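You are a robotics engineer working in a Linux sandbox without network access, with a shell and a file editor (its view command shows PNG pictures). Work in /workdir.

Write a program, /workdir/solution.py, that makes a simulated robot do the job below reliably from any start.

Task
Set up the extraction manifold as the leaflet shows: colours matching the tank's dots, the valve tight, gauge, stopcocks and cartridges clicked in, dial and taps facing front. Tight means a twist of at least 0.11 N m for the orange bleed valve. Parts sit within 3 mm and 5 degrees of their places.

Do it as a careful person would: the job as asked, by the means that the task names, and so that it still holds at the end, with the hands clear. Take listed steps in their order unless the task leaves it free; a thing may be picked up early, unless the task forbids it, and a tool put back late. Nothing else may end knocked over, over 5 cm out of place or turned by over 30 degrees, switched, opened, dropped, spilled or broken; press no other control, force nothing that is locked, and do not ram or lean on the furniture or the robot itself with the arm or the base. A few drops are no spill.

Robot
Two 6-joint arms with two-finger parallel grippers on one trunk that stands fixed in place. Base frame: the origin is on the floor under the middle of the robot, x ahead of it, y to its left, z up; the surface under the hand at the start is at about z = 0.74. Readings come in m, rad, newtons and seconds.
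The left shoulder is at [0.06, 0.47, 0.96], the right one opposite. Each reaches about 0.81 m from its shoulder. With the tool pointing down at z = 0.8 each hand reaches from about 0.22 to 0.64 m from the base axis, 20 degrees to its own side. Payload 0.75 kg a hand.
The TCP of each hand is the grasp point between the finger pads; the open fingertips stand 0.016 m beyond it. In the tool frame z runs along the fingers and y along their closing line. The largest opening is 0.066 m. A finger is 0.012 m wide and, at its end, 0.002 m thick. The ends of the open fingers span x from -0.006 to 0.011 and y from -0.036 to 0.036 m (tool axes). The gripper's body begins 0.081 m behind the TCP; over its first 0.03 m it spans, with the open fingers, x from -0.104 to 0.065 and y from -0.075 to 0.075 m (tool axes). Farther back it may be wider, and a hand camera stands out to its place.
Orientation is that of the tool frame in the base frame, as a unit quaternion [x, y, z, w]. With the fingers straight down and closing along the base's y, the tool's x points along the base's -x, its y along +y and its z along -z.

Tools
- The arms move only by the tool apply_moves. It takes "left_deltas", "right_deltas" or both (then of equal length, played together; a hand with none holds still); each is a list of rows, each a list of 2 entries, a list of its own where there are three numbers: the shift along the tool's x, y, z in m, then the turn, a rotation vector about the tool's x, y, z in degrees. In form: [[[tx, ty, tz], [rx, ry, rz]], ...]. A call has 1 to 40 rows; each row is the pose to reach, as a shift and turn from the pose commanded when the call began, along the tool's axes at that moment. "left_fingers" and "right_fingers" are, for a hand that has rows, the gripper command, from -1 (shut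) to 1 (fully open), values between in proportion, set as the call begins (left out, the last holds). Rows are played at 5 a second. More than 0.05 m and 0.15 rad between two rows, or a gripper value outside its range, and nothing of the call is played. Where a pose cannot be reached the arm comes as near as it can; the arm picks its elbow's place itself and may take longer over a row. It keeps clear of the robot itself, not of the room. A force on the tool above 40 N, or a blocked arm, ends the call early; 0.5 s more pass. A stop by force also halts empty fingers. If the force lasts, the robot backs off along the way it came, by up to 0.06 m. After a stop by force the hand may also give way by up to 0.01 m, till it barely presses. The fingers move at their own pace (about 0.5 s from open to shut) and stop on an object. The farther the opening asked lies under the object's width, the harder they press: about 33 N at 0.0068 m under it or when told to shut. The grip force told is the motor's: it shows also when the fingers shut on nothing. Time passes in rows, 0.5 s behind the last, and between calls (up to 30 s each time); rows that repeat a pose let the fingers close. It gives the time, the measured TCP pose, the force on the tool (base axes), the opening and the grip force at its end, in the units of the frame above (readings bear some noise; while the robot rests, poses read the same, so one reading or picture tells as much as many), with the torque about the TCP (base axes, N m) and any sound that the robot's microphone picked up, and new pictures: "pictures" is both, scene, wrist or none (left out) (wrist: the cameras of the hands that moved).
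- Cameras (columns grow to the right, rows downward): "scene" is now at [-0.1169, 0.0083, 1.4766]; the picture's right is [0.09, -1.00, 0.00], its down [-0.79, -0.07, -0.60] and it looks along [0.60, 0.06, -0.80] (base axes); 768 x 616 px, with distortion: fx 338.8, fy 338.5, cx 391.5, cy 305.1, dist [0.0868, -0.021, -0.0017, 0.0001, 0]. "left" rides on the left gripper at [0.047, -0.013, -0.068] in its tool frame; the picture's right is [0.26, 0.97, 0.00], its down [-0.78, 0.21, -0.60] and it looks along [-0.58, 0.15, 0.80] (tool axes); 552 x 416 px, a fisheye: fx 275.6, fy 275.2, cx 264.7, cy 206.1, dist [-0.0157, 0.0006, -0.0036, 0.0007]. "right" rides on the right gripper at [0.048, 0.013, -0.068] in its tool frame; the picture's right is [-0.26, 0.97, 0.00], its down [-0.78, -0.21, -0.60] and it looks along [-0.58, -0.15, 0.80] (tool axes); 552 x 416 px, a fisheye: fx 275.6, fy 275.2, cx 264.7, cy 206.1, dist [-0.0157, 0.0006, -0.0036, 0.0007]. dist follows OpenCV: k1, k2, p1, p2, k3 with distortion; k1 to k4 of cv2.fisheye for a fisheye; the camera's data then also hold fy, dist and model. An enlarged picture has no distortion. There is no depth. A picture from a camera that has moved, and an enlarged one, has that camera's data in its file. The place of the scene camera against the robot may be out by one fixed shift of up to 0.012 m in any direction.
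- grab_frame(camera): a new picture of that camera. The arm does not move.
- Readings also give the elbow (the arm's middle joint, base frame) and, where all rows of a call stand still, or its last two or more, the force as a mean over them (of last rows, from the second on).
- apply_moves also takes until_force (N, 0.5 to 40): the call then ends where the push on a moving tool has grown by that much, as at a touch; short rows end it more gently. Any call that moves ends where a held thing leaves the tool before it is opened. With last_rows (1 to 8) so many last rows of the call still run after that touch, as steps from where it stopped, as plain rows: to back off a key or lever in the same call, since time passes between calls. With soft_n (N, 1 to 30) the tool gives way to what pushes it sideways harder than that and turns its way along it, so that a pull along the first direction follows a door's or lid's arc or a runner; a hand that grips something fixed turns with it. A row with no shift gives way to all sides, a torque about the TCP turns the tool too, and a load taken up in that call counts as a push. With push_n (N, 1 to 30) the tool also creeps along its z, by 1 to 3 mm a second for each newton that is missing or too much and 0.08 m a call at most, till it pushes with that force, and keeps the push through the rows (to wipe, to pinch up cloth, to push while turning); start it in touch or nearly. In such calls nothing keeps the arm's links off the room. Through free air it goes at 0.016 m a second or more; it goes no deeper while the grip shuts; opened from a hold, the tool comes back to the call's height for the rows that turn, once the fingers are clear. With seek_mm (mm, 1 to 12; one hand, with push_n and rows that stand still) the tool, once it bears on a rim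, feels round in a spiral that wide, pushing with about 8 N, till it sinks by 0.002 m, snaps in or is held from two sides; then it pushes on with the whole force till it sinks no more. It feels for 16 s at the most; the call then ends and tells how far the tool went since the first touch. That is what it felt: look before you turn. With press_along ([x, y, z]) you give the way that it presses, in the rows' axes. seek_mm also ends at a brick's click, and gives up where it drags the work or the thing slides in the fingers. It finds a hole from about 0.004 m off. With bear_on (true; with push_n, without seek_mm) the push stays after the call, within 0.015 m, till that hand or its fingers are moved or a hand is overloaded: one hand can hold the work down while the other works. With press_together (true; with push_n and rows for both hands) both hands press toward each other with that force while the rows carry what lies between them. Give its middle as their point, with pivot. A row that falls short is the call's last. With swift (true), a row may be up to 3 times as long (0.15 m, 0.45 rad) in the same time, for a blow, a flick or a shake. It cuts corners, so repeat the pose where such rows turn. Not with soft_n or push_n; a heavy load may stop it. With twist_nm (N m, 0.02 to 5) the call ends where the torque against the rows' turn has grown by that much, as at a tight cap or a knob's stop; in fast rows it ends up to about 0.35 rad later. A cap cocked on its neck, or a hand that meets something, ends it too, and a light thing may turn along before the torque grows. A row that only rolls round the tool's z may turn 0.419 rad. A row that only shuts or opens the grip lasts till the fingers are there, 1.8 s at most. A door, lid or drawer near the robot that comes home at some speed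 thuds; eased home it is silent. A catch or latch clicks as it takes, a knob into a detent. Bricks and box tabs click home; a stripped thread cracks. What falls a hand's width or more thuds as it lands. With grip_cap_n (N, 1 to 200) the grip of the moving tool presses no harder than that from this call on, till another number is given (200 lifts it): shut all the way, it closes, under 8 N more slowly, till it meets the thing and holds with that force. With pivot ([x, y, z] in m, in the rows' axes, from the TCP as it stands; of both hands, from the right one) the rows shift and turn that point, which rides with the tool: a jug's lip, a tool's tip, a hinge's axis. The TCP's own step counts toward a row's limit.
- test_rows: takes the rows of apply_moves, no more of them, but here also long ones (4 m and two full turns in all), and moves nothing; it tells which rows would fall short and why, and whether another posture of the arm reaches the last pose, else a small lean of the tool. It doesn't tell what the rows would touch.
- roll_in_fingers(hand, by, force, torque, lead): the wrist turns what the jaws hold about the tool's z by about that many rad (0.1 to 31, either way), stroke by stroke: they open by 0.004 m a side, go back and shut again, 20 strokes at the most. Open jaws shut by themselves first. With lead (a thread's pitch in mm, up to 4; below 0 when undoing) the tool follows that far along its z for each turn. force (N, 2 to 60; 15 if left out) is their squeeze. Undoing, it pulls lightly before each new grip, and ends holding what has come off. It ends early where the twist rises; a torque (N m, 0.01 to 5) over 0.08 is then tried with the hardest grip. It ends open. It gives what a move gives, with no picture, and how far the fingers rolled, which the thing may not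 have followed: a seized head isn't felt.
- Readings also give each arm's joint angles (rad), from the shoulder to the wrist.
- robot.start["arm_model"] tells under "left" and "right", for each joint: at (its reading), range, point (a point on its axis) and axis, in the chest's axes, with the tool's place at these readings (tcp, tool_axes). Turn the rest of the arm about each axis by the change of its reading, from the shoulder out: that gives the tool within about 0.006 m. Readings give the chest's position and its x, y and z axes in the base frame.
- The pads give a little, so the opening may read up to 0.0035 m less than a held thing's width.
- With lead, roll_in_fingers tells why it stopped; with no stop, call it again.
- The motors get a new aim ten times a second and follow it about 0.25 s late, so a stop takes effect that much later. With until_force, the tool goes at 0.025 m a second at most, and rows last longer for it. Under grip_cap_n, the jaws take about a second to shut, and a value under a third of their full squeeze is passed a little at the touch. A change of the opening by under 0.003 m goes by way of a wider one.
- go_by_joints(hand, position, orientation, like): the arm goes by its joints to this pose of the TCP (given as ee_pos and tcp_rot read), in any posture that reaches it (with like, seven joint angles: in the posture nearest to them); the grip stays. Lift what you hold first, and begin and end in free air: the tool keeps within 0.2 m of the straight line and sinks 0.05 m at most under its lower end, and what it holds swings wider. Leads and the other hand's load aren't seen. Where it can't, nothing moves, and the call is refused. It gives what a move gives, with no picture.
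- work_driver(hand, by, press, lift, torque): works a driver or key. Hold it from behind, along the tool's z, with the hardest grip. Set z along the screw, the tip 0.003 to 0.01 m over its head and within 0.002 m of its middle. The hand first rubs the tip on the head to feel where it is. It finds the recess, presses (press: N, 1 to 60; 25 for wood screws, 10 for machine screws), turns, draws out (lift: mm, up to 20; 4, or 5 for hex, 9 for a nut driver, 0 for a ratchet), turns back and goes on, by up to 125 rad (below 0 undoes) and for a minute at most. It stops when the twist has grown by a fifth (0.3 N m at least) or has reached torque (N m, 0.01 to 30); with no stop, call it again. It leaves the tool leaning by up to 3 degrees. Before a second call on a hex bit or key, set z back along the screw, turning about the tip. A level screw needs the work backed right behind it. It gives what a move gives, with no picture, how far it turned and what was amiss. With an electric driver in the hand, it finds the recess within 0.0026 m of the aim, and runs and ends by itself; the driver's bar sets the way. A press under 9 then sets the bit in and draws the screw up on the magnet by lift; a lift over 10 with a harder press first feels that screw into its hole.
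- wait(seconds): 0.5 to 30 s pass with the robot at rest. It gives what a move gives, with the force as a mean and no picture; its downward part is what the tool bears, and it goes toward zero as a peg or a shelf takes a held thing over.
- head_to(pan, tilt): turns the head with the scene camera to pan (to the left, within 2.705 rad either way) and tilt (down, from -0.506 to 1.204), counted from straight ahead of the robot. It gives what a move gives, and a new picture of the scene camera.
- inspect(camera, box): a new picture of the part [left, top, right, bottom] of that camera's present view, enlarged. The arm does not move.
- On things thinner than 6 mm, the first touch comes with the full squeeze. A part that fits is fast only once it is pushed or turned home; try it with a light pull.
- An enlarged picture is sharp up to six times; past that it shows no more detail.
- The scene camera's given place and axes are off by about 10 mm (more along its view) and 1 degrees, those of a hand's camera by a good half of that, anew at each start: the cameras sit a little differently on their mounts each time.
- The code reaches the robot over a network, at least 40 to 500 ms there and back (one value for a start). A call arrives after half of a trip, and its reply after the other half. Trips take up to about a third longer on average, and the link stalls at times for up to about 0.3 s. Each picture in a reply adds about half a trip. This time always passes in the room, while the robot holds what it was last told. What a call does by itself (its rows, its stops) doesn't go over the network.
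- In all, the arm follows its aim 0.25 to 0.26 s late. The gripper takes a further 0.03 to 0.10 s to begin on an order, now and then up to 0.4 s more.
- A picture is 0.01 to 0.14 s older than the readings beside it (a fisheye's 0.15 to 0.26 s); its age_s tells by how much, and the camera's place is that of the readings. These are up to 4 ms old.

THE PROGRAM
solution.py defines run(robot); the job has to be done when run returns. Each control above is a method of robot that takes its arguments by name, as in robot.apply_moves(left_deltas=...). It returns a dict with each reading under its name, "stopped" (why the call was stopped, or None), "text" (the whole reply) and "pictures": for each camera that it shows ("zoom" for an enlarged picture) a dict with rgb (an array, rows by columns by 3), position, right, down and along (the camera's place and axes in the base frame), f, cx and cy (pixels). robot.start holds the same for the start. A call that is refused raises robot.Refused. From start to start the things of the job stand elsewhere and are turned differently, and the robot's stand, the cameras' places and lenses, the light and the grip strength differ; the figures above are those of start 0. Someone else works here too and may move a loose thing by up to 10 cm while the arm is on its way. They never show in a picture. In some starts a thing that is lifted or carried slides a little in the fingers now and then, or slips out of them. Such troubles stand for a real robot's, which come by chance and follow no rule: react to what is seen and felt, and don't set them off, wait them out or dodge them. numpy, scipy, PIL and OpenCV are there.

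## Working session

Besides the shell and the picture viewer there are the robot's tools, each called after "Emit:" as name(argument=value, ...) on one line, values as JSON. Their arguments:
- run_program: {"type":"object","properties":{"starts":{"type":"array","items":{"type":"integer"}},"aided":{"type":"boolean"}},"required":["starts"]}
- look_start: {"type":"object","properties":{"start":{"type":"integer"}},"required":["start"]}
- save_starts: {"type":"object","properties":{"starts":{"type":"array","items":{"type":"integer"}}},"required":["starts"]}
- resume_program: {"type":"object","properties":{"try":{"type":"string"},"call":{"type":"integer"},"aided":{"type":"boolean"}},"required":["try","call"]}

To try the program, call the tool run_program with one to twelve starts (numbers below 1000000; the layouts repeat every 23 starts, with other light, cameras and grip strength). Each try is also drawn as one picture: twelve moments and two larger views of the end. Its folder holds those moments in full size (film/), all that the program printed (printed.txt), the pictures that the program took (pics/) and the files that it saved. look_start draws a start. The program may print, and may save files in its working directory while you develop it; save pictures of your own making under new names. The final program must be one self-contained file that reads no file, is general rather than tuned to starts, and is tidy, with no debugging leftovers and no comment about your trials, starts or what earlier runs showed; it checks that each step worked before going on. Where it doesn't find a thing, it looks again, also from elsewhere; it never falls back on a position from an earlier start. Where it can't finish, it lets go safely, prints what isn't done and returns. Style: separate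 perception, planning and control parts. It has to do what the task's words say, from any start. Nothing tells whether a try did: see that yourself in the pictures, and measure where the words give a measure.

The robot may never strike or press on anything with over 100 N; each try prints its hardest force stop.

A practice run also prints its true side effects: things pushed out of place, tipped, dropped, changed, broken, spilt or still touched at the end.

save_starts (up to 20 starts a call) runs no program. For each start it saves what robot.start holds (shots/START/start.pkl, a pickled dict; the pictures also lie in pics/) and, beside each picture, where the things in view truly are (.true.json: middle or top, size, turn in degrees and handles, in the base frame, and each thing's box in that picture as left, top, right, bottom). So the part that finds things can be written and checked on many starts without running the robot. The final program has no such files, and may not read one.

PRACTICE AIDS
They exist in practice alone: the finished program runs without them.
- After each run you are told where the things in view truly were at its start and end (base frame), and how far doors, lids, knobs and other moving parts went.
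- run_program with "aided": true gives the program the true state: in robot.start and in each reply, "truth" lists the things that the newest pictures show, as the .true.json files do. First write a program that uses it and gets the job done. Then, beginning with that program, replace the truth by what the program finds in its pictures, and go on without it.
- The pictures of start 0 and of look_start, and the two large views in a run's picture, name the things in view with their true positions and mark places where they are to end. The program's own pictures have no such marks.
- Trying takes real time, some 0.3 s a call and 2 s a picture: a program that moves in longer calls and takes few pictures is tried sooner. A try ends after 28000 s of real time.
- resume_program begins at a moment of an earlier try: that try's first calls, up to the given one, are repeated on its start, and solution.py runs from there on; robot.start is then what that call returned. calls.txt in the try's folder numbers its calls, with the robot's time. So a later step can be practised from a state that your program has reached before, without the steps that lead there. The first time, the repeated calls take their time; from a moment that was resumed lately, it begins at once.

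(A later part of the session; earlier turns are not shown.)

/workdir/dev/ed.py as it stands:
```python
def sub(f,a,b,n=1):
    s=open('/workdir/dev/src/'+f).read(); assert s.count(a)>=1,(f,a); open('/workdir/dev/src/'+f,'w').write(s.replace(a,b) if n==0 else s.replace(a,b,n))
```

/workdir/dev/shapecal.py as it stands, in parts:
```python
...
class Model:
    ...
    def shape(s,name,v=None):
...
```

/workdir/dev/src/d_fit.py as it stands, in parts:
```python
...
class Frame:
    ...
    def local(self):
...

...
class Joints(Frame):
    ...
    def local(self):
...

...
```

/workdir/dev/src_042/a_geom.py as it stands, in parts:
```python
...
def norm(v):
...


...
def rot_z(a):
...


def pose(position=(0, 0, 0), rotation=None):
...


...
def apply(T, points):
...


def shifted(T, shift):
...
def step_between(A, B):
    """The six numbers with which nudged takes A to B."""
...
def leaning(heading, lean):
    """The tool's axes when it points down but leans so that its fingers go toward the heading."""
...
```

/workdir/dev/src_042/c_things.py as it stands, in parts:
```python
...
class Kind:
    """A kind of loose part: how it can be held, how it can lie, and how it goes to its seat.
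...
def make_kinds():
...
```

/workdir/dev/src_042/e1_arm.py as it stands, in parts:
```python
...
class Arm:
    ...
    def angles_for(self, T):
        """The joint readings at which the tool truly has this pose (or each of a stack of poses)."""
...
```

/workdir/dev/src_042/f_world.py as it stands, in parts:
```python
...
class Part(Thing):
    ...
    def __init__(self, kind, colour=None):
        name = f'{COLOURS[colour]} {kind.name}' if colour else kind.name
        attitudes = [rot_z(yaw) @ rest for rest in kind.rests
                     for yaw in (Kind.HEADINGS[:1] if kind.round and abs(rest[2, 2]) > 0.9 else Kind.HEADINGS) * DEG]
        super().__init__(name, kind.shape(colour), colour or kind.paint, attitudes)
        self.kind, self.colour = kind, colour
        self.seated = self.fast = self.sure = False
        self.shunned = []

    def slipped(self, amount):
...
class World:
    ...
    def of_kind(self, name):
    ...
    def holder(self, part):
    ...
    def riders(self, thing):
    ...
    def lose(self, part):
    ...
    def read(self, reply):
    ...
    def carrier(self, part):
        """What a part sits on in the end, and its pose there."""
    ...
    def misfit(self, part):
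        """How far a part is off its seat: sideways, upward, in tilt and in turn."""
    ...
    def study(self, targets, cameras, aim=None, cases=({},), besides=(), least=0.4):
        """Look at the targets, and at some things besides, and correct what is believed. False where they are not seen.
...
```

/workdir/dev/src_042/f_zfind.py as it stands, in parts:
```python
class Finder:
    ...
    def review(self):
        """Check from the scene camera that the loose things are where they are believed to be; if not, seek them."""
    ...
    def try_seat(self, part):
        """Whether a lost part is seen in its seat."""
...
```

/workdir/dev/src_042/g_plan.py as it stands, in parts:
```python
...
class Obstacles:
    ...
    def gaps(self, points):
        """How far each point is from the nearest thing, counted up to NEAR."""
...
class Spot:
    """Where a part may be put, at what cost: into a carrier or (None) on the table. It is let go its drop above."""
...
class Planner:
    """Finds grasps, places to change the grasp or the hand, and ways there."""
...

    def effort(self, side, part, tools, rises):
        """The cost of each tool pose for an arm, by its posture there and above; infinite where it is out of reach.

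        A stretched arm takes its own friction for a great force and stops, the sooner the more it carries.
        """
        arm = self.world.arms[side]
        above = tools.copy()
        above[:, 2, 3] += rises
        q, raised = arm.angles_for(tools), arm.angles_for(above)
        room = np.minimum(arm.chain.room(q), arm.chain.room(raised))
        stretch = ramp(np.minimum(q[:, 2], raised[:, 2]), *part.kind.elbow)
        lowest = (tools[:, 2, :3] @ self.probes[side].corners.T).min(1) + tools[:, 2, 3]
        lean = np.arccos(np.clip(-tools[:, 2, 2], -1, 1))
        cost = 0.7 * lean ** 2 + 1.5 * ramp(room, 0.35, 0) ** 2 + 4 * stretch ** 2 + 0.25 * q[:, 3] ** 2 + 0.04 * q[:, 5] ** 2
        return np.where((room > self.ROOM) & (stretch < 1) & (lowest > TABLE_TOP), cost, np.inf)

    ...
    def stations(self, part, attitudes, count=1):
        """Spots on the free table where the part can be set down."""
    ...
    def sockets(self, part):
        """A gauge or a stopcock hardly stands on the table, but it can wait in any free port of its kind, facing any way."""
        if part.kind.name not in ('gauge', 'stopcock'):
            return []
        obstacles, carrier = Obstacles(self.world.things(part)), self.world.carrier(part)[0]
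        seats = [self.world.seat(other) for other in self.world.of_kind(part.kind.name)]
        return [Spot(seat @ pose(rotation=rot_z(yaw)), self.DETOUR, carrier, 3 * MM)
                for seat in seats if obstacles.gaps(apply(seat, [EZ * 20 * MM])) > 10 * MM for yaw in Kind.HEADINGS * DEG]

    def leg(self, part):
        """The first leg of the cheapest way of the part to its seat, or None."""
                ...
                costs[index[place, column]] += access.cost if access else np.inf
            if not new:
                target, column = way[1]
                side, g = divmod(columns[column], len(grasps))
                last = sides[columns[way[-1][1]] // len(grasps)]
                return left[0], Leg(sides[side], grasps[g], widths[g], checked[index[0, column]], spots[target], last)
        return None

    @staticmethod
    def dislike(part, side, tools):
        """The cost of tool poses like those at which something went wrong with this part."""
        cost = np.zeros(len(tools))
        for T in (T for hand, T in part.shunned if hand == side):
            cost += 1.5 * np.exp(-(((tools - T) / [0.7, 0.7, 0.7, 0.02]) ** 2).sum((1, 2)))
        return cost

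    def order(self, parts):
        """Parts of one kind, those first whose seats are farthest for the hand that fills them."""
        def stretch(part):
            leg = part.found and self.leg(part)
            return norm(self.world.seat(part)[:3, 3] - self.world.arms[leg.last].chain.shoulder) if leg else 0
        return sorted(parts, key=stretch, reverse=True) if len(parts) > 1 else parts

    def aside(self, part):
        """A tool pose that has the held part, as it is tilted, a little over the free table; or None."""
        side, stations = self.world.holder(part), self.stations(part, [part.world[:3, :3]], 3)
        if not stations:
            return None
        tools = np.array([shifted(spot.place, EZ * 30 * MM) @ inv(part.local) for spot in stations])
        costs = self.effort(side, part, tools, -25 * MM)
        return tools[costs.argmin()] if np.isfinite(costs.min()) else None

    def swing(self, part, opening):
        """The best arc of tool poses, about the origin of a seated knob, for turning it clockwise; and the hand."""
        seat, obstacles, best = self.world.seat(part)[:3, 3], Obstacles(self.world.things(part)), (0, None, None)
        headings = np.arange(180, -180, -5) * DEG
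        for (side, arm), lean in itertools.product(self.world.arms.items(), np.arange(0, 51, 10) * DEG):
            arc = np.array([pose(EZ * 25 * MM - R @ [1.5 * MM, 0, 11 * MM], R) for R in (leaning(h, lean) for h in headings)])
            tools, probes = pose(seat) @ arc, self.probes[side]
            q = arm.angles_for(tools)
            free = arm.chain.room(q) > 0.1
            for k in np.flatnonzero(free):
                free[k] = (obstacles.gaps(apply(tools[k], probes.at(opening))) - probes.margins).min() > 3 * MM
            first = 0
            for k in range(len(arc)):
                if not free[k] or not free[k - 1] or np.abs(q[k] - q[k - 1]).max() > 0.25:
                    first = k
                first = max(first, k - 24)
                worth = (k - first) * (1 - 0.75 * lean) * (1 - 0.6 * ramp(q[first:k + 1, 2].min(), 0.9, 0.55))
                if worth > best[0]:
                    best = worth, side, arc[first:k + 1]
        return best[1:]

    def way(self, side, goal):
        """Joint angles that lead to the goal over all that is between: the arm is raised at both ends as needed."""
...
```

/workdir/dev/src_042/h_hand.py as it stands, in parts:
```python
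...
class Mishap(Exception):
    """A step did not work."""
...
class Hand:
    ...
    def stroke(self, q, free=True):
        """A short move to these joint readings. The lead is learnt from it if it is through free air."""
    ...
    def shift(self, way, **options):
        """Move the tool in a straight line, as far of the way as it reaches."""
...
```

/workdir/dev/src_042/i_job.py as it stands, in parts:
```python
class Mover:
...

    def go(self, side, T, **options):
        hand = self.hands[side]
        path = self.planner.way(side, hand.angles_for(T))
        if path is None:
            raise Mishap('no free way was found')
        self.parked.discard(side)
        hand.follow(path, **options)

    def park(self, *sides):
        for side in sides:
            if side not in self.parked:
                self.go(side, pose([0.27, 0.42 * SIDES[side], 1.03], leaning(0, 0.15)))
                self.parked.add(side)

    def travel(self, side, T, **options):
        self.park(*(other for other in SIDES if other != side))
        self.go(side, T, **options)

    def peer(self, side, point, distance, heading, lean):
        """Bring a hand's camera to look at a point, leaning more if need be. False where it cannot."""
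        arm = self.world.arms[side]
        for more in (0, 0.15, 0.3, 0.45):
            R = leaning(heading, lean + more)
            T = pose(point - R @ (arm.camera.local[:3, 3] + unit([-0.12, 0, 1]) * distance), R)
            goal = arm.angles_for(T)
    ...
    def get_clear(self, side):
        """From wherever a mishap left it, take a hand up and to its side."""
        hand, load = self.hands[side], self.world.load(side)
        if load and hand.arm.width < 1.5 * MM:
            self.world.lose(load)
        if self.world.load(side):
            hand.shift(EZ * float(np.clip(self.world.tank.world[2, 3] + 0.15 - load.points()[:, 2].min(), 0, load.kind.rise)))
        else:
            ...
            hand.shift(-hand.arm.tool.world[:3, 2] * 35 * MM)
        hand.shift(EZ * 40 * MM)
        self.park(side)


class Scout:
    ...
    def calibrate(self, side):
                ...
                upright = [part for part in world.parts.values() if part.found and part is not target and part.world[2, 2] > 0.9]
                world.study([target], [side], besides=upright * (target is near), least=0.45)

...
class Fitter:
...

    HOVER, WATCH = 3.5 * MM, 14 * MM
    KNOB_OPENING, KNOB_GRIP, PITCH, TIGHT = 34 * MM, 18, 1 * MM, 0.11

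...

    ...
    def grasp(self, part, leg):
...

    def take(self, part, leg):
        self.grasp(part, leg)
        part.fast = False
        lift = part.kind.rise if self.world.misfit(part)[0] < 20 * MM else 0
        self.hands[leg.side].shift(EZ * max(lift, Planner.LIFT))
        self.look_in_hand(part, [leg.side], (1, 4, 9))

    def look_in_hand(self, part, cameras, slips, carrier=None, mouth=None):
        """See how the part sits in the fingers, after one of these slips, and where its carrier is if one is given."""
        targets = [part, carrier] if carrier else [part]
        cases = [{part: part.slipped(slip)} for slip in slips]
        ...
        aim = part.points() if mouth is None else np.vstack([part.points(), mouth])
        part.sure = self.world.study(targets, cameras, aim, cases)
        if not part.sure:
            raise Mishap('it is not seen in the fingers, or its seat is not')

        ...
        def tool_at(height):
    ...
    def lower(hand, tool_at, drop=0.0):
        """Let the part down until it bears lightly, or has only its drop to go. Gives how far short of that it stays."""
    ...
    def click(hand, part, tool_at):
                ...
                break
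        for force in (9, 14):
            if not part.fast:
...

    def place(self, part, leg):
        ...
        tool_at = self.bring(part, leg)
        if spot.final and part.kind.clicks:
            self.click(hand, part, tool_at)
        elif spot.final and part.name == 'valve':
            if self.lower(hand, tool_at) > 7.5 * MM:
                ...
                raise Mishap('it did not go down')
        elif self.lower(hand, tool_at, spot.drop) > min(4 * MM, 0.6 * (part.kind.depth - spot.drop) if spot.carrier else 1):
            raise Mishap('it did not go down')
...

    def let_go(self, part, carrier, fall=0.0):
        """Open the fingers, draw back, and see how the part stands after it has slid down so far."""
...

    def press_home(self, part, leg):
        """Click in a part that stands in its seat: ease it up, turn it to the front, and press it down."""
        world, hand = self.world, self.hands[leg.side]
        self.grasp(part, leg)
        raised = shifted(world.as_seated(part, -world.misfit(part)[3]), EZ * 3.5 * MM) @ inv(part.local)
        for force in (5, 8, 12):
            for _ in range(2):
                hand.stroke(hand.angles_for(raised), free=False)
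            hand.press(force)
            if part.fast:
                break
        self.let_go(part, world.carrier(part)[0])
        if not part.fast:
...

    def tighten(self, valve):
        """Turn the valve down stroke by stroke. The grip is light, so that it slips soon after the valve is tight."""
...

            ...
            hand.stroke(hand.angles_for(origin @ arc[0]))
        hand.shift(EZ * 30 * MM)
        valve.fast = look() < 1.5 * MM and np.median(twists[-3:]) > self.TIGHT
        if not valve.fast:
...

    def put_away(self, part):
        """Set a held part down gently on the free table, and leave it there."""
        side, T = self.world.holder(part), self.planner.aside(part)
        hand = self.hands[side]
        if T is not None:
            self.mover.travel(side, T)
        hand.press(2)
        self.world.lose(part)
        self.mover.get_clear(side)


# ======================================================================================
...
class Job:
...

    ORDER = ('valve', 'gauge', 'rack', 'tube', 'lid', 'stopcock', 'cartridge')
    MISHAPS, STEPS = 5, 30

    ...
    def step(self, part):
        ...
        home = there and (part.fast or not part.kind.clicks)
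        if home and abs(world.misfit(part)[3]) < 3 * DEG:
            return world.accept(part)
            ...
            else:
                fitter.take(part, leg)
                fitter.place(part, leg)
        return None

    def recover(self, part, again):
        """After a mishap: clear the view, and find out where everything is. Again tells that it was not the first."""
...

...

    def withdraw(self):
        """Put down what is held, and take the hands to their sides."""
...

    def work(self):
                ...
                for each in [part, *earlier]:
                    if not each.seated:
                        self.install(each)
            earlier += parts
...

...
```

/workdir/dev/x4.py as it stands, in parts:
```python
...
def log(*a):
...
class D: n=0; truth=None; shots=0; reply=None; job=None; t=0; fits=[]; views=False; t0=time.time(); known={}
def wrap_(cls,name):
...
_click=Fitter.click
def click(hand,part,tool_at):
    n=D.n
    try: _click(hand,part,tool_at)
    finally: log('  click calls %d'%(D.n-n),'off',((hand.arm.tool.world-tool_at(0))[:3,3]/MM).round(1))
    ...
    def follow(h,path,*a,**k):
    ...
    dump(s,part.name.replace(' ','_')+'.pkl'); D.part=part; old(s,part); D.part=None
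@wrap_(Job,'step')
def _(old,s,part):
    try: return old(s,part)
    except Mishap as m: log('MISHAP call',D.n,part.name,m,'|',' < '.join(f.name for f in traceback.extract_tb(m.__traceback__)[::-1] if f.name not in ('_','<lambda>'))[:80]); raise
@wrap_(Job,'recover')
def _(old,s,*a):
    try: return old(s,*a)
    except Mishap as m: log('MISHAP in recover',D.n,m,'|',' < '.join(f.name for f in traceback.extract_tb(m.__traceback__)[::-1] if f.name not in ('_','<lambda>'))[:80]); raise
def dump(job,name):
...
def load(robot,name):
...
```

```bash
cd /workdir; cat > /tmp/e.py <<'EOF'
from ed import sub
J='i_job.py'; G='g_plan.py'
# detour by the parking place
sub(J,'''    def go(self, side, T, **options):
        hand = self.hands[side]
        path = self.planner.way(side, hand.angles_for(T))
        if path is None:
            raise Mishap('no free way was found')
        self.parked.discard(side)
        hand.follow(path, **options)

    def park(self, *sides):
        for side in sides:
            if side not in self.parked:
                self.go(side, pose([0.27, 0.42 * SIDES[side], 1.03], leaning(0, 0.15)))
                self.parked.add(side)

    def travel(self, side, T, **options):
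        self.park(*(other for other in SIDES if other != side))
        self.go(side, T, **options)
''','''    def go(self, side, T, **options):
        """Take a hand to a pose. False where there is no free way."""
        hand = self.hands[side]
        path = self.planner.way(side, hand.angles_for(T))
        if path:
            self.parked.discard(side)
            hand.follow(path, **options)
        return bool(path)

    def park(self, *sides):
        for side in sides:
            places = (pose([0.27, 0.42 * SIDES[side], z], leaning(0, 0.15)) for z in (1.03, 1.1))
            if side not in self.parked and not any(self.go(side, T) for T in places):
                raise Mishap('no free way to the side was found')
            self.parked.add(side)

    def travel(self, side, T, **options):
        """Take a hand to a pose, if need be by way of its side, once the other is out of the way."""
        self.park(*(other for other in SIDES if other != side))
        if not self.go(side, T, **options):
            self.park(side)
            if not self.go(side, T, **options):
                raise Mishap('no free way was found')
''')
sub(J,'''        """From wherever a mishap left it, take a hand up and to its side."""''','''        """From wherever a mishap left it, take a hand up and away."""''')
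sub(J,'''        hand.shift(EZ * 40 * MM)
        self.park(side)
''','''        hand.shift(EZ * 30 * MM)
''')
# calibration
sub(J,'''                world.study([target], [side], besides=upright * (target is near), least=0.45)''',
'''                cases = [{}, {world.arms[side].joints: np.eye(6) * (1.5 * DEG) ** 2}]
                world.study([target], [side], cases=cases, besides=upright * (target is near), least=0.45)''')
# take / replan
sub(J,'''    def take(self, part, leg):
        self.grasp(part, leg)''','''    def take(self, part, leg):
        """Grasp a part and lift it. False where it then sits otherwise in the fingers than was planned for."""
        self.grasp(part, leg)''')
sub(J,'''        self.look_in_hand(part, [leg.side], (1, 4, 9))

    def look_in_hand(self, part, cameras, slips, carrier=None, mouth=None):''','''        self.look_in_hand(part, [leg.side], (1, 4, 9))
        slip = step_between(leg.grasp, inv(part.local))
        return norm(slip[:3]) < 4 * MM and norm(slip[3:]) < 7 * DEG

    def look_in_hand(self, part, cameras, slips, carrier=None, mouth=None):''')
sub(J,'''self.world.study(targets, cameras, aim, cases)
''','''self.world.study(targets, cameras, aim, cases, least=0.4 if mouth is None else 0.33)
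''')
sub(J,'''            else:
                fitter.take(part, leg)
                fitter.place(part, leg)''','''            elif fitter.take(part, leg):
                fitter.place(part, leg)''')
# place
sub(J,"        if spot.final and part.kind.clicks:\n","        if spot.carrier and part.kind.clicks:\n")
sub(J,"min(4 * MM, 0.6 * (part.kind.depth - spot.drop) if spot.carrier else 1)","min(4 * MM, 0.4 * (part.kind.depth - spot.drop) if spot.carrier else 1)")
sub(G,'''        seats = [self.world.seat(other) for other in self.world.of_kind(part.kind.name)]
        return [Spot(seat @ pose(rotation=rot_z(yaw)), self.DETOUR, carrier, 3 * MM)
                for seat in seats if obstacles.gaps(apply(seat, [EZ * 20 * MM])) > 10 * MM for yaw in Kind.HEADINGS * DEG]''',
'''        seats = [(self.world.seat(other), self.DETOUR + 0.3 * (other is not part)) for other in self.world.of_kind(part.kind.name)]
        return [Spot(seat @ pose(rotation=rot_z(yaw)), cost, carrier)
                for seat, cost in seats if obstacles.gaps(apply(seat, [EZ * 20 * MM])) > 10 * MM for yaw in Kind.HEADINGS * DEG]''')
# press home
s=open('/workdir/dev/src/'+J).read()
a=s.index("    def press_home("); b=s.index("    def tighten(")
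s=s[:a]+'''    def press_home(self, part, leg):
        """Turn a part that stands in its seat to the front, and click it in."""
        world, hand = self.world, self.hands[leg.side]
        self.grasp(part, leg)
        turn = world.misfit(part)[3]
        faced = part.world @ pose(rotation=rot_z(-turn)) @ inv(part.local)
        for _ in range(2 * (abs(turn) > self.ASKEW)):
            hand.stroke(hand.angles_for(faced), free=False)
        self.click(hand, part, lambda height: shifted(faced, EZ * height), (-1.5, -3))
        self.let_go(part, world.carrier(part)[0])

'''+s[b:]
a=s.index("    @staticmethod\n    def click("); b=s.index("        for force in (9, 14):")
s=s[:a]+'''    @staticmethod
    def click(hand, part, tool_at, aims):
        """Push a part until it snaps in: by small strokes to these heights (mm), which are gentlest, and then by feel."""
        for aim in aims:
            if part.fast or hand.arm.tool.world[2, 3] - tool_at(0)[2, 3] > 5.5 * MM and aim < 2:
                break
            hand.stroke(hand.angles_for(tool_at(aim * MM)), free=False)
'''+s[b:]
s=s.replace("            self.click(hand, part, tool_at)\n","            self.click(hand, part, tool_at, (2.5, 0, -1.5, -3, -5) if part.kind.name == 'cartridge' else ())\n")
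s=s.replace("    HOVER, WATCH = 3.5 * MM, 14 * MM\n","    HOVER, WATCH, ASKEW = 3.5 * MM, 14 * MM, 3 * DEG\n")
s=s.replace("        if home and abs(world.misfit(part)[3]) < 3 * DEG:","        if home and abs(world.misfit(part)[3]) < fitter.ASKEW:")
a=s.index("    def put_away("); b=s.index("\n\n# =====",a)
s=s[:a]+'''    def put_away(self, part):
        """Set a held part down gently on the free table, and leave it there."""
        side, T = self.world.holder(part), self.planner.aside(part)
        if T is None:
            raise Mishap('no place to set it down was found')
        self.mover.travel(side, shifted(T, EZ * 35 * MM))
        self.lower(self.hands[side], lambda height: shifted(T, EZ * height))
        self.world.lose(part)
        self.mover.get_clear(side)
        self.mover.park(side)
'''+s[b:]
a=s.index("    def recover("); b=s.index("    def withdraw(")
s=s[:a]+'''    def recover(self, part, mishaps):
        """After a mishap. A part that is still held is lifted for one more try; else the hands clear the view for a review."""
        world = self.world
        if self.fitter.attempt:
            part.shunned.append(self.fitter.attempt)
        self.fitter.attempt = None
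        was_near = world.misfit(part)[0] < 20 * MM
        if world.holder(part) and (part.fast or world.riders(part)):
            self.fitter.let_go(part, world.carrier(part)[0])
        busy = [side for side in SIDES if side not in self.mover.parked]
        for side in busy:
            self.mover.get_clear(side)
        if world.holder(part) and mishaps == 1:
            return
        self.mover.park(*busy)
        if world.holder(part) and mishaps > 2 and (not part.sure or self.planner.leg(part) is None):
            self.fitter.put_away(part)
        if was_near and not part.found:
            self.scout.finder.try_seat(part)
        self.scout.finder.review()

    def install(self, part):
        self.world.in_work, mishaps, upset = part, 0, False
        for _ in range(self.STEPS):
            try:
                if upset:
                    self.recover(part, mishaps)
                    upset = False
                if mishaps < self.MISHAPS:
                    self.step(part)
            except Mishap as mishap:
                print(f'{part.name}: {mishap}')
                mishaps, upset = mishaps + 1, True
            if part.seated or mishaps >= self.MISHAPS + 3 * upset:
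                break
        if not part.seated:
            part.failures += 1
            self.withdraw()

'''+s[b:]
s=s.replace("                    if not each.seated:\n","                    if not each.seated and each.failures < 2:\n")
s=s.replace("    MISHAPS, STEPS = 5, 30","    MISHAPS, STEPS = 6, 30")
open('/workdir/dev/src/'+J,'w').write(s)
sub('f_world.py',"        self.shunned = []\n","        self.shunned, self.failures = [], 0\n")
# aside
s=open('/workdir/dev/src/'+G).read()
a=s.index("    def aside("); b=s.index("    def swing(")
s=s[:a]+'''    def aside(self, part):
        """The tool pose that sets the held part down on the free table with the least effort and fall; or None."""
        side = self.world.holder(part)
        attitudes = [part.world[:3, :3]] + [leaning(0, lean) @ part.local[:3, :3] for lean in (-0.4, 0, 0.4, 0.8)]
        tools = np.array([spot.place @ inv(part.local) for spot in self.stations(part, attitudes, 3)]).reshape(-1, 4, 4)
        if not len(tools):
            return None
        falls = np.maximum(TABLE_TOP + 2 * MM - self.lowest(side, tools), 0)
        tools[:, 2, 3] += falls
        costs = self.effort(side, part, tools, self.LIFT) + falls / (3 * MM)
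        return tools[costs.argmin()] if np.isfinite(costs.min()) else None

'''+s[b:]
s=s.replace('''        lowest = (tools[:, 2, :3] @ self.probes[side].corners.T).min(1) + tools[:, 2, 3]
''','').replace("(lowest > TABLE_TOP), cost","(self.lowest(side, tools) > TABLE_TOP), cost")
s=s.replace('''    def effort(self, side''','''    def lowest(self, side, tools):
        """The height of the hand's lowest point at each tool pose."""
        return (tools[:, 2, :3] @ self.probes[side].corners.T).min(1) + tools[:, 2, 3]

    def effort(self, side''')
open('/workdir/dev/src/'+G,'w').write(s)
EOF
PYTHONPATH=dev python /tmp/e.py
python - <<'EOF'
s=open('/workdir/dev/x4.py').read()
s=s.replace("def click(hand,part,tool_at):\n    n=D.n\n    try: _click(hand,part,tool_at)","def click(hand,part,tool_at,*a):\n    n=D.n\n    try: _click(hand,part,tool_at,*a)")
s=s.replace("@wrap_(Job,'step')\ndef _(old,s,part):\n    try: return old(s,part)\n    except Mishap as m: log(","D.mishaps=0; D.most=9; D.limit=4200\n@wrap_(Job,'step')\ndef _(old,s,part):\n    if D.mishaps>=D.most or time.time()-D.t0>D.limit: raise SystemError('dev abort')\n    try: return old(s,part)\n    except Mishap as m: D.mishaps+=1; log(")
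s=s.replace("    except Mishap as m: log('MISHAP in recover'","    except Mishap as m: D.mishaps+=1; log('MISHAP in recover'")
open('/workdir/dev/x4.py','w').write(s)
EOF
grep -n "get_clear" dev/src/*.py; cat dev/lib.py | head -20; sed -n 1,200p dev/t_find.py | head -40
```

```text
dev/src/i_job.py:46:    def get_clear(self, side):
dev/src/i_job.py:340:        self.mover.get_clear(side)
dev/src/i_job.py:397:            self.mover.get_clear(side)
import glob,os,sys,pickle,time,json
_src=''.join(open(f).read() for f in sorted(glob.glob('/workdir/dev/src/*.py')))
_fn='/tmp/_lib_%d.py'%(__import__('zlib').crc32(_src.encode())); os.path.exists(_fn) or open(_fn,'w').write(_src)
exec(compile(_src,_fn,'exec'))
sys.path.insert(0,'/workdir/dev')
from mont import mont
np.set_printoptions(suppress=True,linewidth=170,precision=4)
def campose(p): return pose(p['position'],Rotation.from_matrix(np.array([p['right'],p['down'],p['along']]).T).as_matrix())
def rpose(r,s): return pose(r[s+'_ee_pos'],Rotation.from_quat(r[s+'_tcp_rot']).as_matrix())
def d6(v): return np.r_[v[:3]/MM,v[3:]/DEG].round(2)
def draw(view,targets,things,fit=None,s=1,spacing=5):
    im=np.ascontiguousarray((view.image[:,:,::-1]*255).clip(0,255).astype(np.uint8))
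    if s!=1: im=cv2.resize(im,None,fx=s,fy=s,interpolation=cv2.INTER_CUBIC)
    e=None
    if fit is not None:
        for x in fit.edges:
            if x.view is view: e=x
    if e is None: e=Edges(view,targets,things,spacing); ok=np.ones(len(e),bool)
    else: ok=e.matched
    px=e.pixels
exec(open('/workdir/dev/fake.py').read())
V=int(os.environ.get('V',0))
if V: Finder.note=lambda s,t,place,g,sh,su: print('    try',t.name,place[:3,3].round(3),'tilt %.0f'%(angle_between(place[:3,2],EZ)/DEG),'yaw %.0f'%yaw_of(place),'gain %.0f share %.2f sup %.2f'%(g,sh,su))
def yaw_of(T):
    R=T[:3,:3]; return (math.atan2(R[1,0],R[0,0]) if abs(R[2,2])>.9 else math.atan2(R[1,2],R[0,2]))/DEG
only=os.environ.get('ONLY')
for k in [int(a) for a in sys.argv[1:]] or KS:
    r,w=fake_world(k); F=Finder(w); t0=time.time(); rec={}
    _pin=Finder.pin
    def pin(thing,view,pixel):
        ok=_pin(F,thing,view,pixel)
        if ok:
            others=[o for o in w.scenery() if o is not thing]; grain=thing.shape.reach/(40 if thing.bulky else 25)*view.f/1.0
            f=Fit(w.belief,[(view,[thing])],w.scenery()).run((4,)); rec[thing]=(Chart(view,others,max(grain,2)).rate(thing,thing.world)[1],f.support(thing)[0]); f.undo()
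        return ok
    F.pin=pin
    F.survey()
    ps={part_of(w,n):t for n,t in r.truth.items()}
    E={p:p.middle()-t['centre'] for p,t in ps.items() if p.found}; bias=np.median([e for p,e in E.items() if not p.bulky],0)
    print('==',k,'%.0fs'%(time.time()-t0),'pics',r.n,'bias',(bias/MM).round(0),'tank',w.tank.world[:3,3].round(3),*['%s %s'%(t.name,'%.2f/%.2f'%rec[t] if t.found else 'NO') for t in (w.tank,w.tray,w.mat)],'min share %.2f sup %.2f'%tuple(np.min([rec[p] for p in ps if p.found],0)))
    for p,t in ps.items():
        if not p.found: print('  MISSING',p.name); continue
        e=(E[p]-bias*(not p.bulky))/MM; tilt=angle_between(p.world[:3,2],EZ)/DEG; dy=wrap((yaw_of(p.world)-90-t['yaw'])*DEG)/DEG
        if p.kind.name=='rack': dy=(dy+90)%180-90
        if norm(e)>(25 if p.bulky else 4) or abs(tilt-t['tilt'])>6 or (abs(dy)>10 and not p.kind.round and t['tilt']<20) or V or t['tilt']>20: print('  ',p.name,'err',e.round(0),'tilt %.0f/%d'%(tilt,t['tilt']),'dyaw %.0f'%dy,'%.2f/%.2f'%rec[p])
    ims=[]
    for tg in ([p for p in ps if not p.bulky and p.found]+[w.tray]*w.tray.found,[t for t in (w.parts['rack',None],w.parts['lid',None],w.mat,w.tank) if t.found]):
        v=w.eyes.zoom('scene',np.vstack([t.points() for t in tg])); cv2.imwrite('/tmp/f%d_%d.png'%(k,len(ims)),draw(v,tg,w.scenery(),spacing=6)); ims.append(0)
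```

```bash
cd /workdir; cat > /tmp/e.py <<'EOF'
from ed import sub
sub('i_job.py','''        for aim in aims:
            if part.fast or hand.arm.tool.world[2, 3] - tool_at(0)[2, 3] > 5.5 * MM and aim < 2:
                break
            hand.stroke(hand.angles_for(tool_at(aim * MM)), free=False)
''','''        for aim in () if part.fast else aims:
            hand.stroke(hand.angles_for(tool_at(aim * MM)), free=False)
            if part.fast or hand.arm.tool.world[2, 3] - tool_at(0)[2, 3] > 5.5 * MM:
                break
''')
EOF
PYTHONPATH=dev python /tmp/e.py; export OPENBLAS_NUM_THREADS=1; (time python dev/t_find.py 0 1 2 3 4 5 > /tmp/fa.txt 2>&1 &  python dev/t_find.py 6 7 8 9 10 11 > /tmp/fb.txt 2>&1; wait); cat /tmp/fa.txt /tmp/fb.txt | cut -c1-170; sed -n 1,30p dev/t_plan.py | cut -c1-220
```

```text
Traceback (most recent call last):
  File "/workdir/dev/t_find.py", line 17, in <module>
    F.survey()
    ~~~~~~~~^^
  File "/tmp/_lib_3145681870.py", line 1536, in survey
    world.back.found = self.find(world.tank, 'scene', world.eyes.zoom('scene', self.FIELD))
                                                      ~~~~~~~~~~~~~~~^^^^^^^^^^^^^^^^^^^^^
  File "/tmp/_lib_3145681870.py", line 1182, in zoom
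    return View(self.link.picture(name, box), camera, self.balances[name]).crop(points, margin)
                ~~~~~~~~~~~~~~~~~^^^^^^^^^^^
  File "/tmp/_lib_3145681870.py", line 1914, in picture
    return self.call('inspect', camera=camera, box=box)['pictures']['zoom']
           ~~~~~~~~~^^^^^^^^^^^^^^^^^^^^^^^^^^^^^^^^^^^
  File "/tmp/_lib_3145681870.py", line 1906, in call
    self.listener(reply)
    ~~~~~~~~~~~~~^^^^^^^
  File "/tmp/_lib_3145681870.py", line 1288, in read
    for sound in reply['text'].partition('heard: ')[2].partition('\n')[0].split(', '):
                 ~~~~~^^^^^^^^
KeyError: 'text'
Traceback (most recent call last):
  File "/workdir/dev/t_find.py", line 8, in <module>
    r,w=fake_world(k); F=Finder(w); t0=time.time(); rec={}
        ~~~~~~~~~~^^^
  File "<string>", line 30, in fake_world
  File "<string>", line 7, in __init__
FileNotFoundError: [Errno 2] No such file or directory: '/workdir/mosaics/6.pkl'
"""Offline: plan the whole job on the saved worlds, assuming each leg works."""
import sys; sys.path.insert(0,'/workdir/dev')
from fake import *
import fake
TANK={0:(.485,.06),1:(.535,-.09),3:(.485,-.09),6:(.485,.06)}
for arg in sys.argv[1:]:
    k,*xy=arg.split(','); k=int(k)
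    w=pickle.load(open('/workdir/mosaics/world%d.pkl'%k,'rb')); kinds=make_kinds()
    for (kk,c),p in w.parts.items(): p.kind=kinds[kk]; p.shape=p.kind.shape(c)
    truth=json.load(open(glob.glob('/workdir/shots/%d/pics/*scene*.true.json'%k)[0])); truth=truth if isinstance(truth,list) else truth['things']
    off=np.mean([np.array(t['centre'])-part_of(w,t['name']).middle() for t in truth if 'collection' in t['name']],0)*[1,1,0]
    if xy: off=np.r_[np.array(xy,float)-w.tank.world[:2,3],0]
    for t in [w.tank,w.tray,w.mat,*w.parts.values()]: t.state=shifted(t.state,off)
    pl=Planner(w); print('layout',k,w.tank.world[:2,3].round(3)); t0=time.process_time()
    for name in os.environ.get('ORDER',' '.join(Job.ORDER)).split():
        line=[]
        for p in pl.order(w.of_kind(name)):
            s=p.name.split()[0][0] if p.colour else ''
            for _ in range(5):
                l=pl.leg(p)
                if l is None: s+=' NONE'; break
                a=w.arms[l.side]; e=lambda T,r:min(a.angles_for(T)[2],a.angles_for(shifted(T,EZ*r))[2]); T=l.spot.place@l.grasp
                s+=' %s%.0f/%.1f/%.1f'%(l.side[0].upper(),angle_between(T[:3,2],-EZ)/DEG,e(p.world@l.grasp,.04),e(T,p.kind.rise if l.spot.final else .04))+('v%.0f'%(l.spot.drop/MM) if l.spot.drop else ''); s+='' if l.spo
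                if l.spot.final: break
            p.state=w.seat(p); p.seated=True; line.append(s)
            if name=='valve':
                side,arc=pl.swing(p,34*MM); line.append('swing %d lean %.0f elbow %.2f'%(len(arc),angle_between(arc[0][:3,2],-EZ)/DEG,w.arms[side].angles_for(pose(p.world[:3,3])@arc)[:,2].min()))
        print('  ',name[:5],' |'.join(line),flush=True)
    line=[]
    for p in w.of_kind('cartridge'): p.parent=w.carrier(p)[0]; p.state=w.carrier(p)[1]
real	0m10.985s
user	0m9.239s
sys	0m1.613s
```

```bash
cd /workdir; ls mosaics; grep -n "return" dev/fake.py | cut -c1-200; sed -i "s/for sound in reply\['text'\]/for sound in reply['text']/" dev/src/f_world.py
```

```text
0.pkl
2.pkl
24.pkl
29.pkl
3.pkl
31.pkl
32.pkl
33.pkl
34.pkl
4.pkl
5.pkl
7.pkl
world0.pkl
world1.pkl
world10.pkl
world11.pkl
world2.pkl
world3.pkl
world4.pkl
world5.pkl
world6.pkl
world7.pkl
world8.pkl
world9.pkl
11:        if os.path.exists(fn): s.big=np.load(fn); return
19:    def undist(s,px): return cv2.undistortPoints(np.array(px,float).reshape(-1,1,2)-.5,s.K,s.whole['dist']).reshape(-1,2)
26:        return dict(pictures=dict(zoom=dict({k:s.whole[k] for k in ('position','right','down','along')},rgb=im,f=f,cx=c[0],cy=c[1])))
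28:    ws=name.split(); col={v:k for k,v in COLOURS.items()}.get(ws[0]); return w.parts.get((ws[-1],col))
35:    return r,w
```

```bash
cd /workdir; sed -i "26s/return dict(pictures/return dict(text='',pictures/" dev/fake.py; export OPENBLAS_NUM_THREADS=1; (time python dev/t_find.py 0 2 3 4 5 7 > /tmp/fa.txt 2>&1 &  python dev/t_find.py 24 29 31 32 33 34 > /tmp/fb.txt 2>&1; wait); cat /tmp/fa.txt /tmp/fb.txt | cut -c1-170
```

```text
== 0 46s pics 32 bias [-4.  1.  0.] tank [0.483 0.06  0.74 ] tank 0.55/0.85 tray 0.86/0.85 mat 0.65/0.97 min share 0.52 sup 0.78
   blue cartridge err [ 0. -0.  0.] tilt 86/88 dyaw 179 0.82/0.89
  MISSING gauge
== 2 60s pics 46 bias [ 31. -12.  -1.] tank [0.572 0.098 0.741] tank 0.54/0.96 tray 0.65/0.81 mat 0.56/0.88 min share 0.41 sup 0.82
   rack err [42. -8.  0.] tilt 0/0 dyaw -2 0.88/0.97
   lid err [ 47. -12.   0.] tilt 1/0 dyaw -1 0.88/1.00
  MISSING yellow tube
  MISSING yellow cartridge
  MISSING gauge
   valve err [-0.  2.  1.] tilt 58/58 dyaw -41 0.97/0.82
== 3 47s pics 29 bias [17.  5. -1.] tank [ 0.495 -0.082  0.741] tank 0.73/0.89 tray 0.85/0.79 mat 0.90/0.90 min share 0.43 sup 0.88
  MISSING gauge
== 4 40s pics 33 bias [35. 13. -1.] tank [0.572 0.024 0.742] tank 0.48/0.88 tray 0.72/0.79 mat 0.82/0.89 min share 0.51 sup 0.75
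   rack err [44. 19. -1.] tilt 8/7 dyaw -1 0.88/0.99
   lid err [41. 13.  3.] tilt 1/0 dyaw -1 0.85/0.95
   blue cartridge err [1. 0. 0.] tilt 86/88 dyaw 178 0.72/0.75
  MISSING gauge
== 5 39s pics 30 bias [16. -5.  0.] tank [ 0.605 -0.045  0.74 ] tank 0.71/0.77 tray 0.84/0.74 mat 0.60/0.87 min share 0.40 sup 0.55
   rack err [27. -1. -5.] tilt 1/0 dyaw -1 0.88/0.88
   lid err [26. -5. -2.] tilt 0/0 dyaw -0 0.86/0.98
  MISSING yellow tube
   blue stopcock err [ 1.  1. -1.] tilt 91/90 dyaw 0 0.87/0.55
== 7 47s pics 46 bias [15. -2. -1.] tank [0.5   0.059 0.741] tank 0.65/0.90 tray 0.85/0.82 mat 0.78/0.96 min share 0.48 sup 0.69
  MISSING yellow tube
  MISSING yellow cartridge
  MISSING gauge
   valve err [-1.  1.  1.] tilt 92/90 dyaw -178 0.92/0.69
== 24 38s pics 29 bias [-10.  10.   0.] tank [ 0.524 -0.08   0.74 ] tank 0.60/0.92 tray 0.85/0.68 mat 0.86/0.90 min share 0.59 sup 0.76
  MISSING gauge
== 29 46s pics 31 bias [-2. -9.  0.] tank [0.486 0.051 0.74 ] tank 0.79/0.85 tray 0.86/0.78 mat 0.96/0.96 min share 0.51 sup 0.79
  MISSING gauge
== 31 48s pics 29 bias [-11.   9.   0.] tank [ 0.524 -0.032  0.74 ] tank 0.53/0.86 tray 0.85/0.68 mat 0.91/0.89 min share 0.37 sup 0.58
   red stopcock err [ 1. -1. -0.] tilt 91/90 dyaw -180 0.89/0.86
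== 32 50s pics 35 bias [ 18. -11.  -1.] tank [0.555 0.    0.742] tank 0.60/0.98 tray 0.69/0.75 mat 0.76/0.91 min share 0.52 sup 0.75
   lid err [ 25. -10.   2.] tilt 0/0 dyaw -0 0.86/0.98
  MISSING yellow tube
   green stopcock err [ 0.  2. -1.] tilt 88/90 dyaw 178 0.91/0.89
  MISSING gauge
== 33 42s pics 42 bias [23. -9.  0.] tank [0. 0. 0.] tank NO tray 0.19/0.82 mat 0.31/0.49 min share 0.55 sup 0.64
  MISSING rack
  MISSING yellow tube
  MISSING yellow stopcock
  MISSING yellow cartridge
  MISSING gauge
== 34 35s pics 25 bias [ 5. -6. -1.] tank [ 0.591 -0.094  0.741] tank 0.49/0.84 tray 0.79/0.71 mat 0.88/0.75 min share 0.30 sup 0.64
real	5m41.318s
user	5m33.867s
sys	0m2.709s
```

```bash
cd /workdir; export OPENBLAS_NUM_THREADS=1; sed 's/^V=int/Edges.SLACK=1.0\nV=int/' dev/t_find.py > /tmp/t_find1.py; (python /tmp/t_find1.py 0 2 > /tmp/fa.txt 2>&1 &  python /tmp/t_find1.py 33 32 > /tmp/fb.txt 2>&1; wait); cat /tmp/fa.txt /tmp/fb.txt | cut -c1-170; grep -h SURVEY runs/03[3-9]*/log.txt runs/04*/log.txt | cut -c1-150 | awk 'NR<=400' | grep -v "lost \[\]" | head -20; cat dev/fake.py | sed -n 1,35p | cut -c1-200
```

```text
== 0 51s pics 32 bias [-5.  2.  0.] tank [0.483 0.061 0.74 ] tank 0.55/0.85 tray 0.86/0.83 mat 0.66/0.96 min share 0.53 sup 0.78
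   blue cartridge err [ 0. -0.  0.] tilt 86/88 dyaw 179 0.82/0.88
  MISSING gauge
== 2 58s pics 46 bias [ 29. -10.  -1.] tank [0.57  0.1   0.741] tank 0.54/0.96 tray 0.65/0.80 mat 0.56/0.86 min share 0.41 sup 0.80
   rack err [40. -6.  0.] tilt 0/0 dyaw -2 0.88/0.94
   lid err [ 45. -11.   0.] tilt 1/0 dyaw -1 0.88/0.97
  MISSING yellow tube
  MISSING yellow cartridge
  MISSING gauge
   valve err [0. 2. 1.] tilt 58/58 dyaw -41 0.98/0.82
== 33 50s pics 46 bias [24.  3.  0.] tank [0. 0. 0.] tank NO tray 0.19/0.81 mat 0.13/0.94 min share 0.54 sup 0.64
  MISSING rack
  MISSING yellow tube
  MISSING yellow stopcock
  MISSING yellow cartridge
  MISSING gauge
== 32 52s pics 34 bias [ 18. -12.  -1.] tank [ 0.555 -0.001  0.742] tank 0.60/0.98 tray 0.69/0.75 mat 0.76/0.86 min share 0.53 sup 0.75
   lid err [ 25. -11.   2.] tilt 0/0 dyaw -1 0.87/0.93
  MISSING yellow tube
   green stopcock err [ 0.  2. -1.] tilt 88/90 dyaw 178 0.91/0.83
  MISSING gauge
SURVEY call 659 tank [ 0.574 -0.077  0.74 ] lost ['yellow stopcock', 'blue stopcock'] lying ['lid']
SURVEY call 38 tank [ 0.611 -0.044  0.74 ] lost ['mat', 'gauge'] lying ['blue stopcock']
SURVEY call 35 tank [ 0.527 -0.048  0.74 ] lost ['mat'] lying ['red stopcock']
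SURVEY call 465 tank [ 0.531 -0.044  0.74 ] lost ['mat'] lying ['red stopcock']
SURVEY call 502 tank [ 0.531 -0.044  0.74 ] lost ['mat'] lying ['lid', 'red stopcock']
SURVEY call 539 tank [ 0.531 -0.044  0.74 ] lost ['mat'] lying ['red stopcock', 'yellow stopcock']
SURVEY call 567 tank [ 0.531 -0.044  0.74 ] lost ['mat'] lying ['red stopcock', 'yellow stopcock']
SURVEY call 602 tank [ 0.531 -0.044  0.74 ] lost ['mat', 'yellow stopcock'] lying ['red stopcock']
SURVEY call 627 tank [ 0.531 -0.044  0.74 ] lost ['mat', 'yellow stopcock'] lying ['red stopcock']
SURVEY call 697 tank [ 0.531 -0.045  0.74 ] lost ['yellow stopcock'] lying ['red stopcock']
SURVEY call 899 tank [ 0.53  -0.045  0.74 ] lost ['yellow stopcock'] lying []
SURVEY call 947 tank [ 0.53  -0.045  0.74 ] lost ['yellow stopcock'] lying []
SURVEY call 965 tank [ 0.53  -0.046  0.74 ] lost ['yellow stopcock'] lying []
SURVEY call 983 tank [ 0.53  -0.046  0.74 ] lost ['yellow stopcock'] lying []
SURVEY call 999 tank [ 0.531 -0.047  0.74 ] lost ['yellow stopcock'] lying []
SURVEY call 36 tank [ 0.525 -0.049  0.74 ] lost ['mat'] lying ['red stopcock']
SURVEY call 106 tank [ 0.529 -0.046  0.74 ] lost ['mat'] lying ['lid', 'red stopcock']
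SURVEY call 213 tank [ 0.529 -0.045  0.74 ] lost ['mat'] lying ['red stopcock']
SURVEY call 557 tank [ 0.529 -0.045  0.74 ] lost ['mat'] lying []
SURVEY call 607 tank [ 0.529 -0.045  0.74 ] lost ['mat', 'yellow stopcock'] lying ['yellow cartridge']
"""Offline scene camera from mosaics."""
exec(open('/workdir/dev/lib.py').read())
KS=[0,24,2,3,4,5,29,7,31,32,33,34]
class FakeRobot:
    class Refused(Exception): pass
    def __init__(s,k):
        m=s.m=pickle.load(open('/workdir/mosaics/%d.pkl'%k,'rb')); s.start=m['start']; s.whole=m['whole']; s.truth=m['truth']; s.n=0
        w=s.whole; s.K=np.array([[w['f'],0,w['cx']-.5],[0,w['fy'],w['cy']-.5],[0,0,1]]); s.F=w['f']*6
        a,b=s.undist([[0,0],[768,616]]); lo=np.array([-1.05,-.62]); hi=np.array([1.05,.62]); s.c=-lo*s.F; size=((hi-lo)*s.F).astype(int)
        fn='/tmp/big%d.npy'%k
        if os.path.exists(fn): s.big=np.load(fn); return
        Kn=np.array([[s.F,0,s.c[0]],[0,s.F,s.c[1]],[0,0,1]])
        mx,my=cv2.initUndistortRectifyMap(s.K,w['dist'],None,Kn,tuple(size),cv2.CV_32FC1); big=cv2.remap(w['rgb'],mx,my,cv2.INTER_CUBIC)
        for t in m['tiles']:
            im=cv2.imdecode(t['rgb'],1); q=s.F/t['f']; A=np.array([[q,0,s.c[0]-q*(t['cx']-.5)],[0,q,s.c[1]-q*(t['cy']-.5)]])
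            mask=np.zeros(im.shape[:2],np.uint8); mask[6:-6,6:-6]=1
            wi=cv2.warpAffine(im,A,tuple(size),flags=cv2.INTER_CUBIC); wm=cv2.warpAffine(mask,A,tuple(size),flags=cv2.INTER_NEAREST)>0; big[wm]=wi[wm]
        s.big=big; np.save(fn,big)
    def undist(s,px): return cv2.undistortPoints(np.array(px,float).reshape(-1,1,2)-.5,s.K,s.whole['dist']).reshape(-1,2)
    def inspect(s,camera,box):
        s.n+=1; l,t,r,b=box; xm,ym=(l+r)/2,(t+b)/2
        p=s.undist([[l,ym],[r,ym],[xm,t],[xm,b]]); lo=np.array([p[0,0],p[2,1]]); hi=np.array([p[1,0],p[3,1]])
        f=min(768/(hi-lo)[0],616/(hi-lo)[1],s.F*1.02); size=((hi-lo)*f).round().astype(int); c=-lo*f
        q=f/s.F; src=s.big if q>.7 else cv2.GaussianBlur(s.big,(0,0),.35/q)
        im=cv2.warpAffine(src,np.array([[q,0,c[0]-.5-q*s.c[0]],[0,q,c[1]-.5-q*s.c[1]]]),tuple(size),flags=cv2.INTER_LINEAR)
        return dict(text='',pictures=dict(zoom=dict({k:s.whole[k] for k in ('position','right','down','along')},rgb=im,f=f,cx=c[0],cy=c[1])))
def part_of(w,name):
    ws=name.split(); col={v:k for k,v in COLOURS.items()}.get(ws[0]); return w.parts.get((ws[-1],col))
def fake_world(k):
    r=FakeRobot(k); link=Link(r); w=World(link)
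    for a in w.arms.values():
        a.joints.angles=a.chain.inverse(pose([0.27,0.42*SIDES[a.side],1.03],leaning(0,0.15))); T=a.chain.forward(a.angles)
        a.read({a.side+'_joint angles':np.insert(a.angles,2,0),a.side+'_ee_pos':T[:3,3],a.side+'_tcp_rot':Rotation.from_matrix(T[:3,:3]).as_quat(),a.side+'_gripper_width':.066})
    w.put(w.camera,camera_pose(r.whole),spread((7,7,12),0.7))
    return r,w
```

```bash
cd /workdir; df -h . | tail -1; du -sh runs; cat > solution.py <<'EOF'
import sys; sys.path.insert(0,'/workdir/dev')
from x4 import *
def run(robot):
    D.views=True; go(robot)
EOF
python -c "
import sys; sys.path.insert(0,'/workdir/dev')
from x4 import *
w=pickle.load(open('/workdir/mosaics/world8.pkl','rb')); kinds=make_kinds()
for (kk,c),p in w.parts.items(): p.kind=kinds[kk]; p.shape=p.kind.shape(c); p.failures=0
pl=Planner(w)
for key in [('stopcock',RED),('lid',None),('tube',BLUE),('gauge',None)]:
    p=w.parts[key]; old=p.state,p.parent
    for g in (0,len(p.kind.grasps)//2,-1):
        p.parent=w.arms['right'].tool; p.state=inv(p.kind.grasps[g]); t0=time.time()
        if p.bulky: p.state=inv(w.arms['right'].tool.world)@pose(w.arms['right'].tool.world[:3,3]-EZ*.04)
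        T=pl.aside(p); print(key,None if T is None else (T[:3,3].round(3),round(apply(T@p.local,p.shape.hull)[:,2].min(),4)),round(time.time()-t0,1))
    p.state,p.parent=old
"
```

```text
/dev/vda        252G  8.1G   74G  10% /
6.0G	runs
('stopcock', 1) (array([ 0.317, -0.046,  0.762]), np.float64(0.74)) 0.0
('stopcock', 1) (array([ 0.314, -0.047,  0.759]), np.float64(0.74)) 0.0
('stopcock', 1) (array([ 0.32 , -0.038,  0.767]), np.float64(0.74)) 0.0
('lid', None) (array([ 0.38, -0.12,  0.78]), np.float64(0.74)) 1.2
('lid', None) (array([ 0.38, -0.12,  0.78]), np.float64(0.74)) 1.3
('lid', None) (array([ 0.38, -0.12,  0.78]), np.float64(0.74)) 1.2
('tube', 4) (array([ 0.31 , -0.057,  0.764]), np.float64(0.74)) 0.0
('tube', 4) (array([ 0.323, -0.034,  0.807]), np.float64(0.74)) 0.0
('tube', 4) (array([ 0.322, -0.037,  0.785]), np.float64(0.74)) 0.0
('gauge', None) (array([ 0.318, -0.043,  0.775]), np.float64(0.74)) 0.0
('gauge', None) (array([ 0.317, -0.047,  0.771]), np.float64(0.74)) 0.0
('gauge', None) (array([ 0.326, -0.028,  0.77 ]), np.float64(0.74)) 0.0
```

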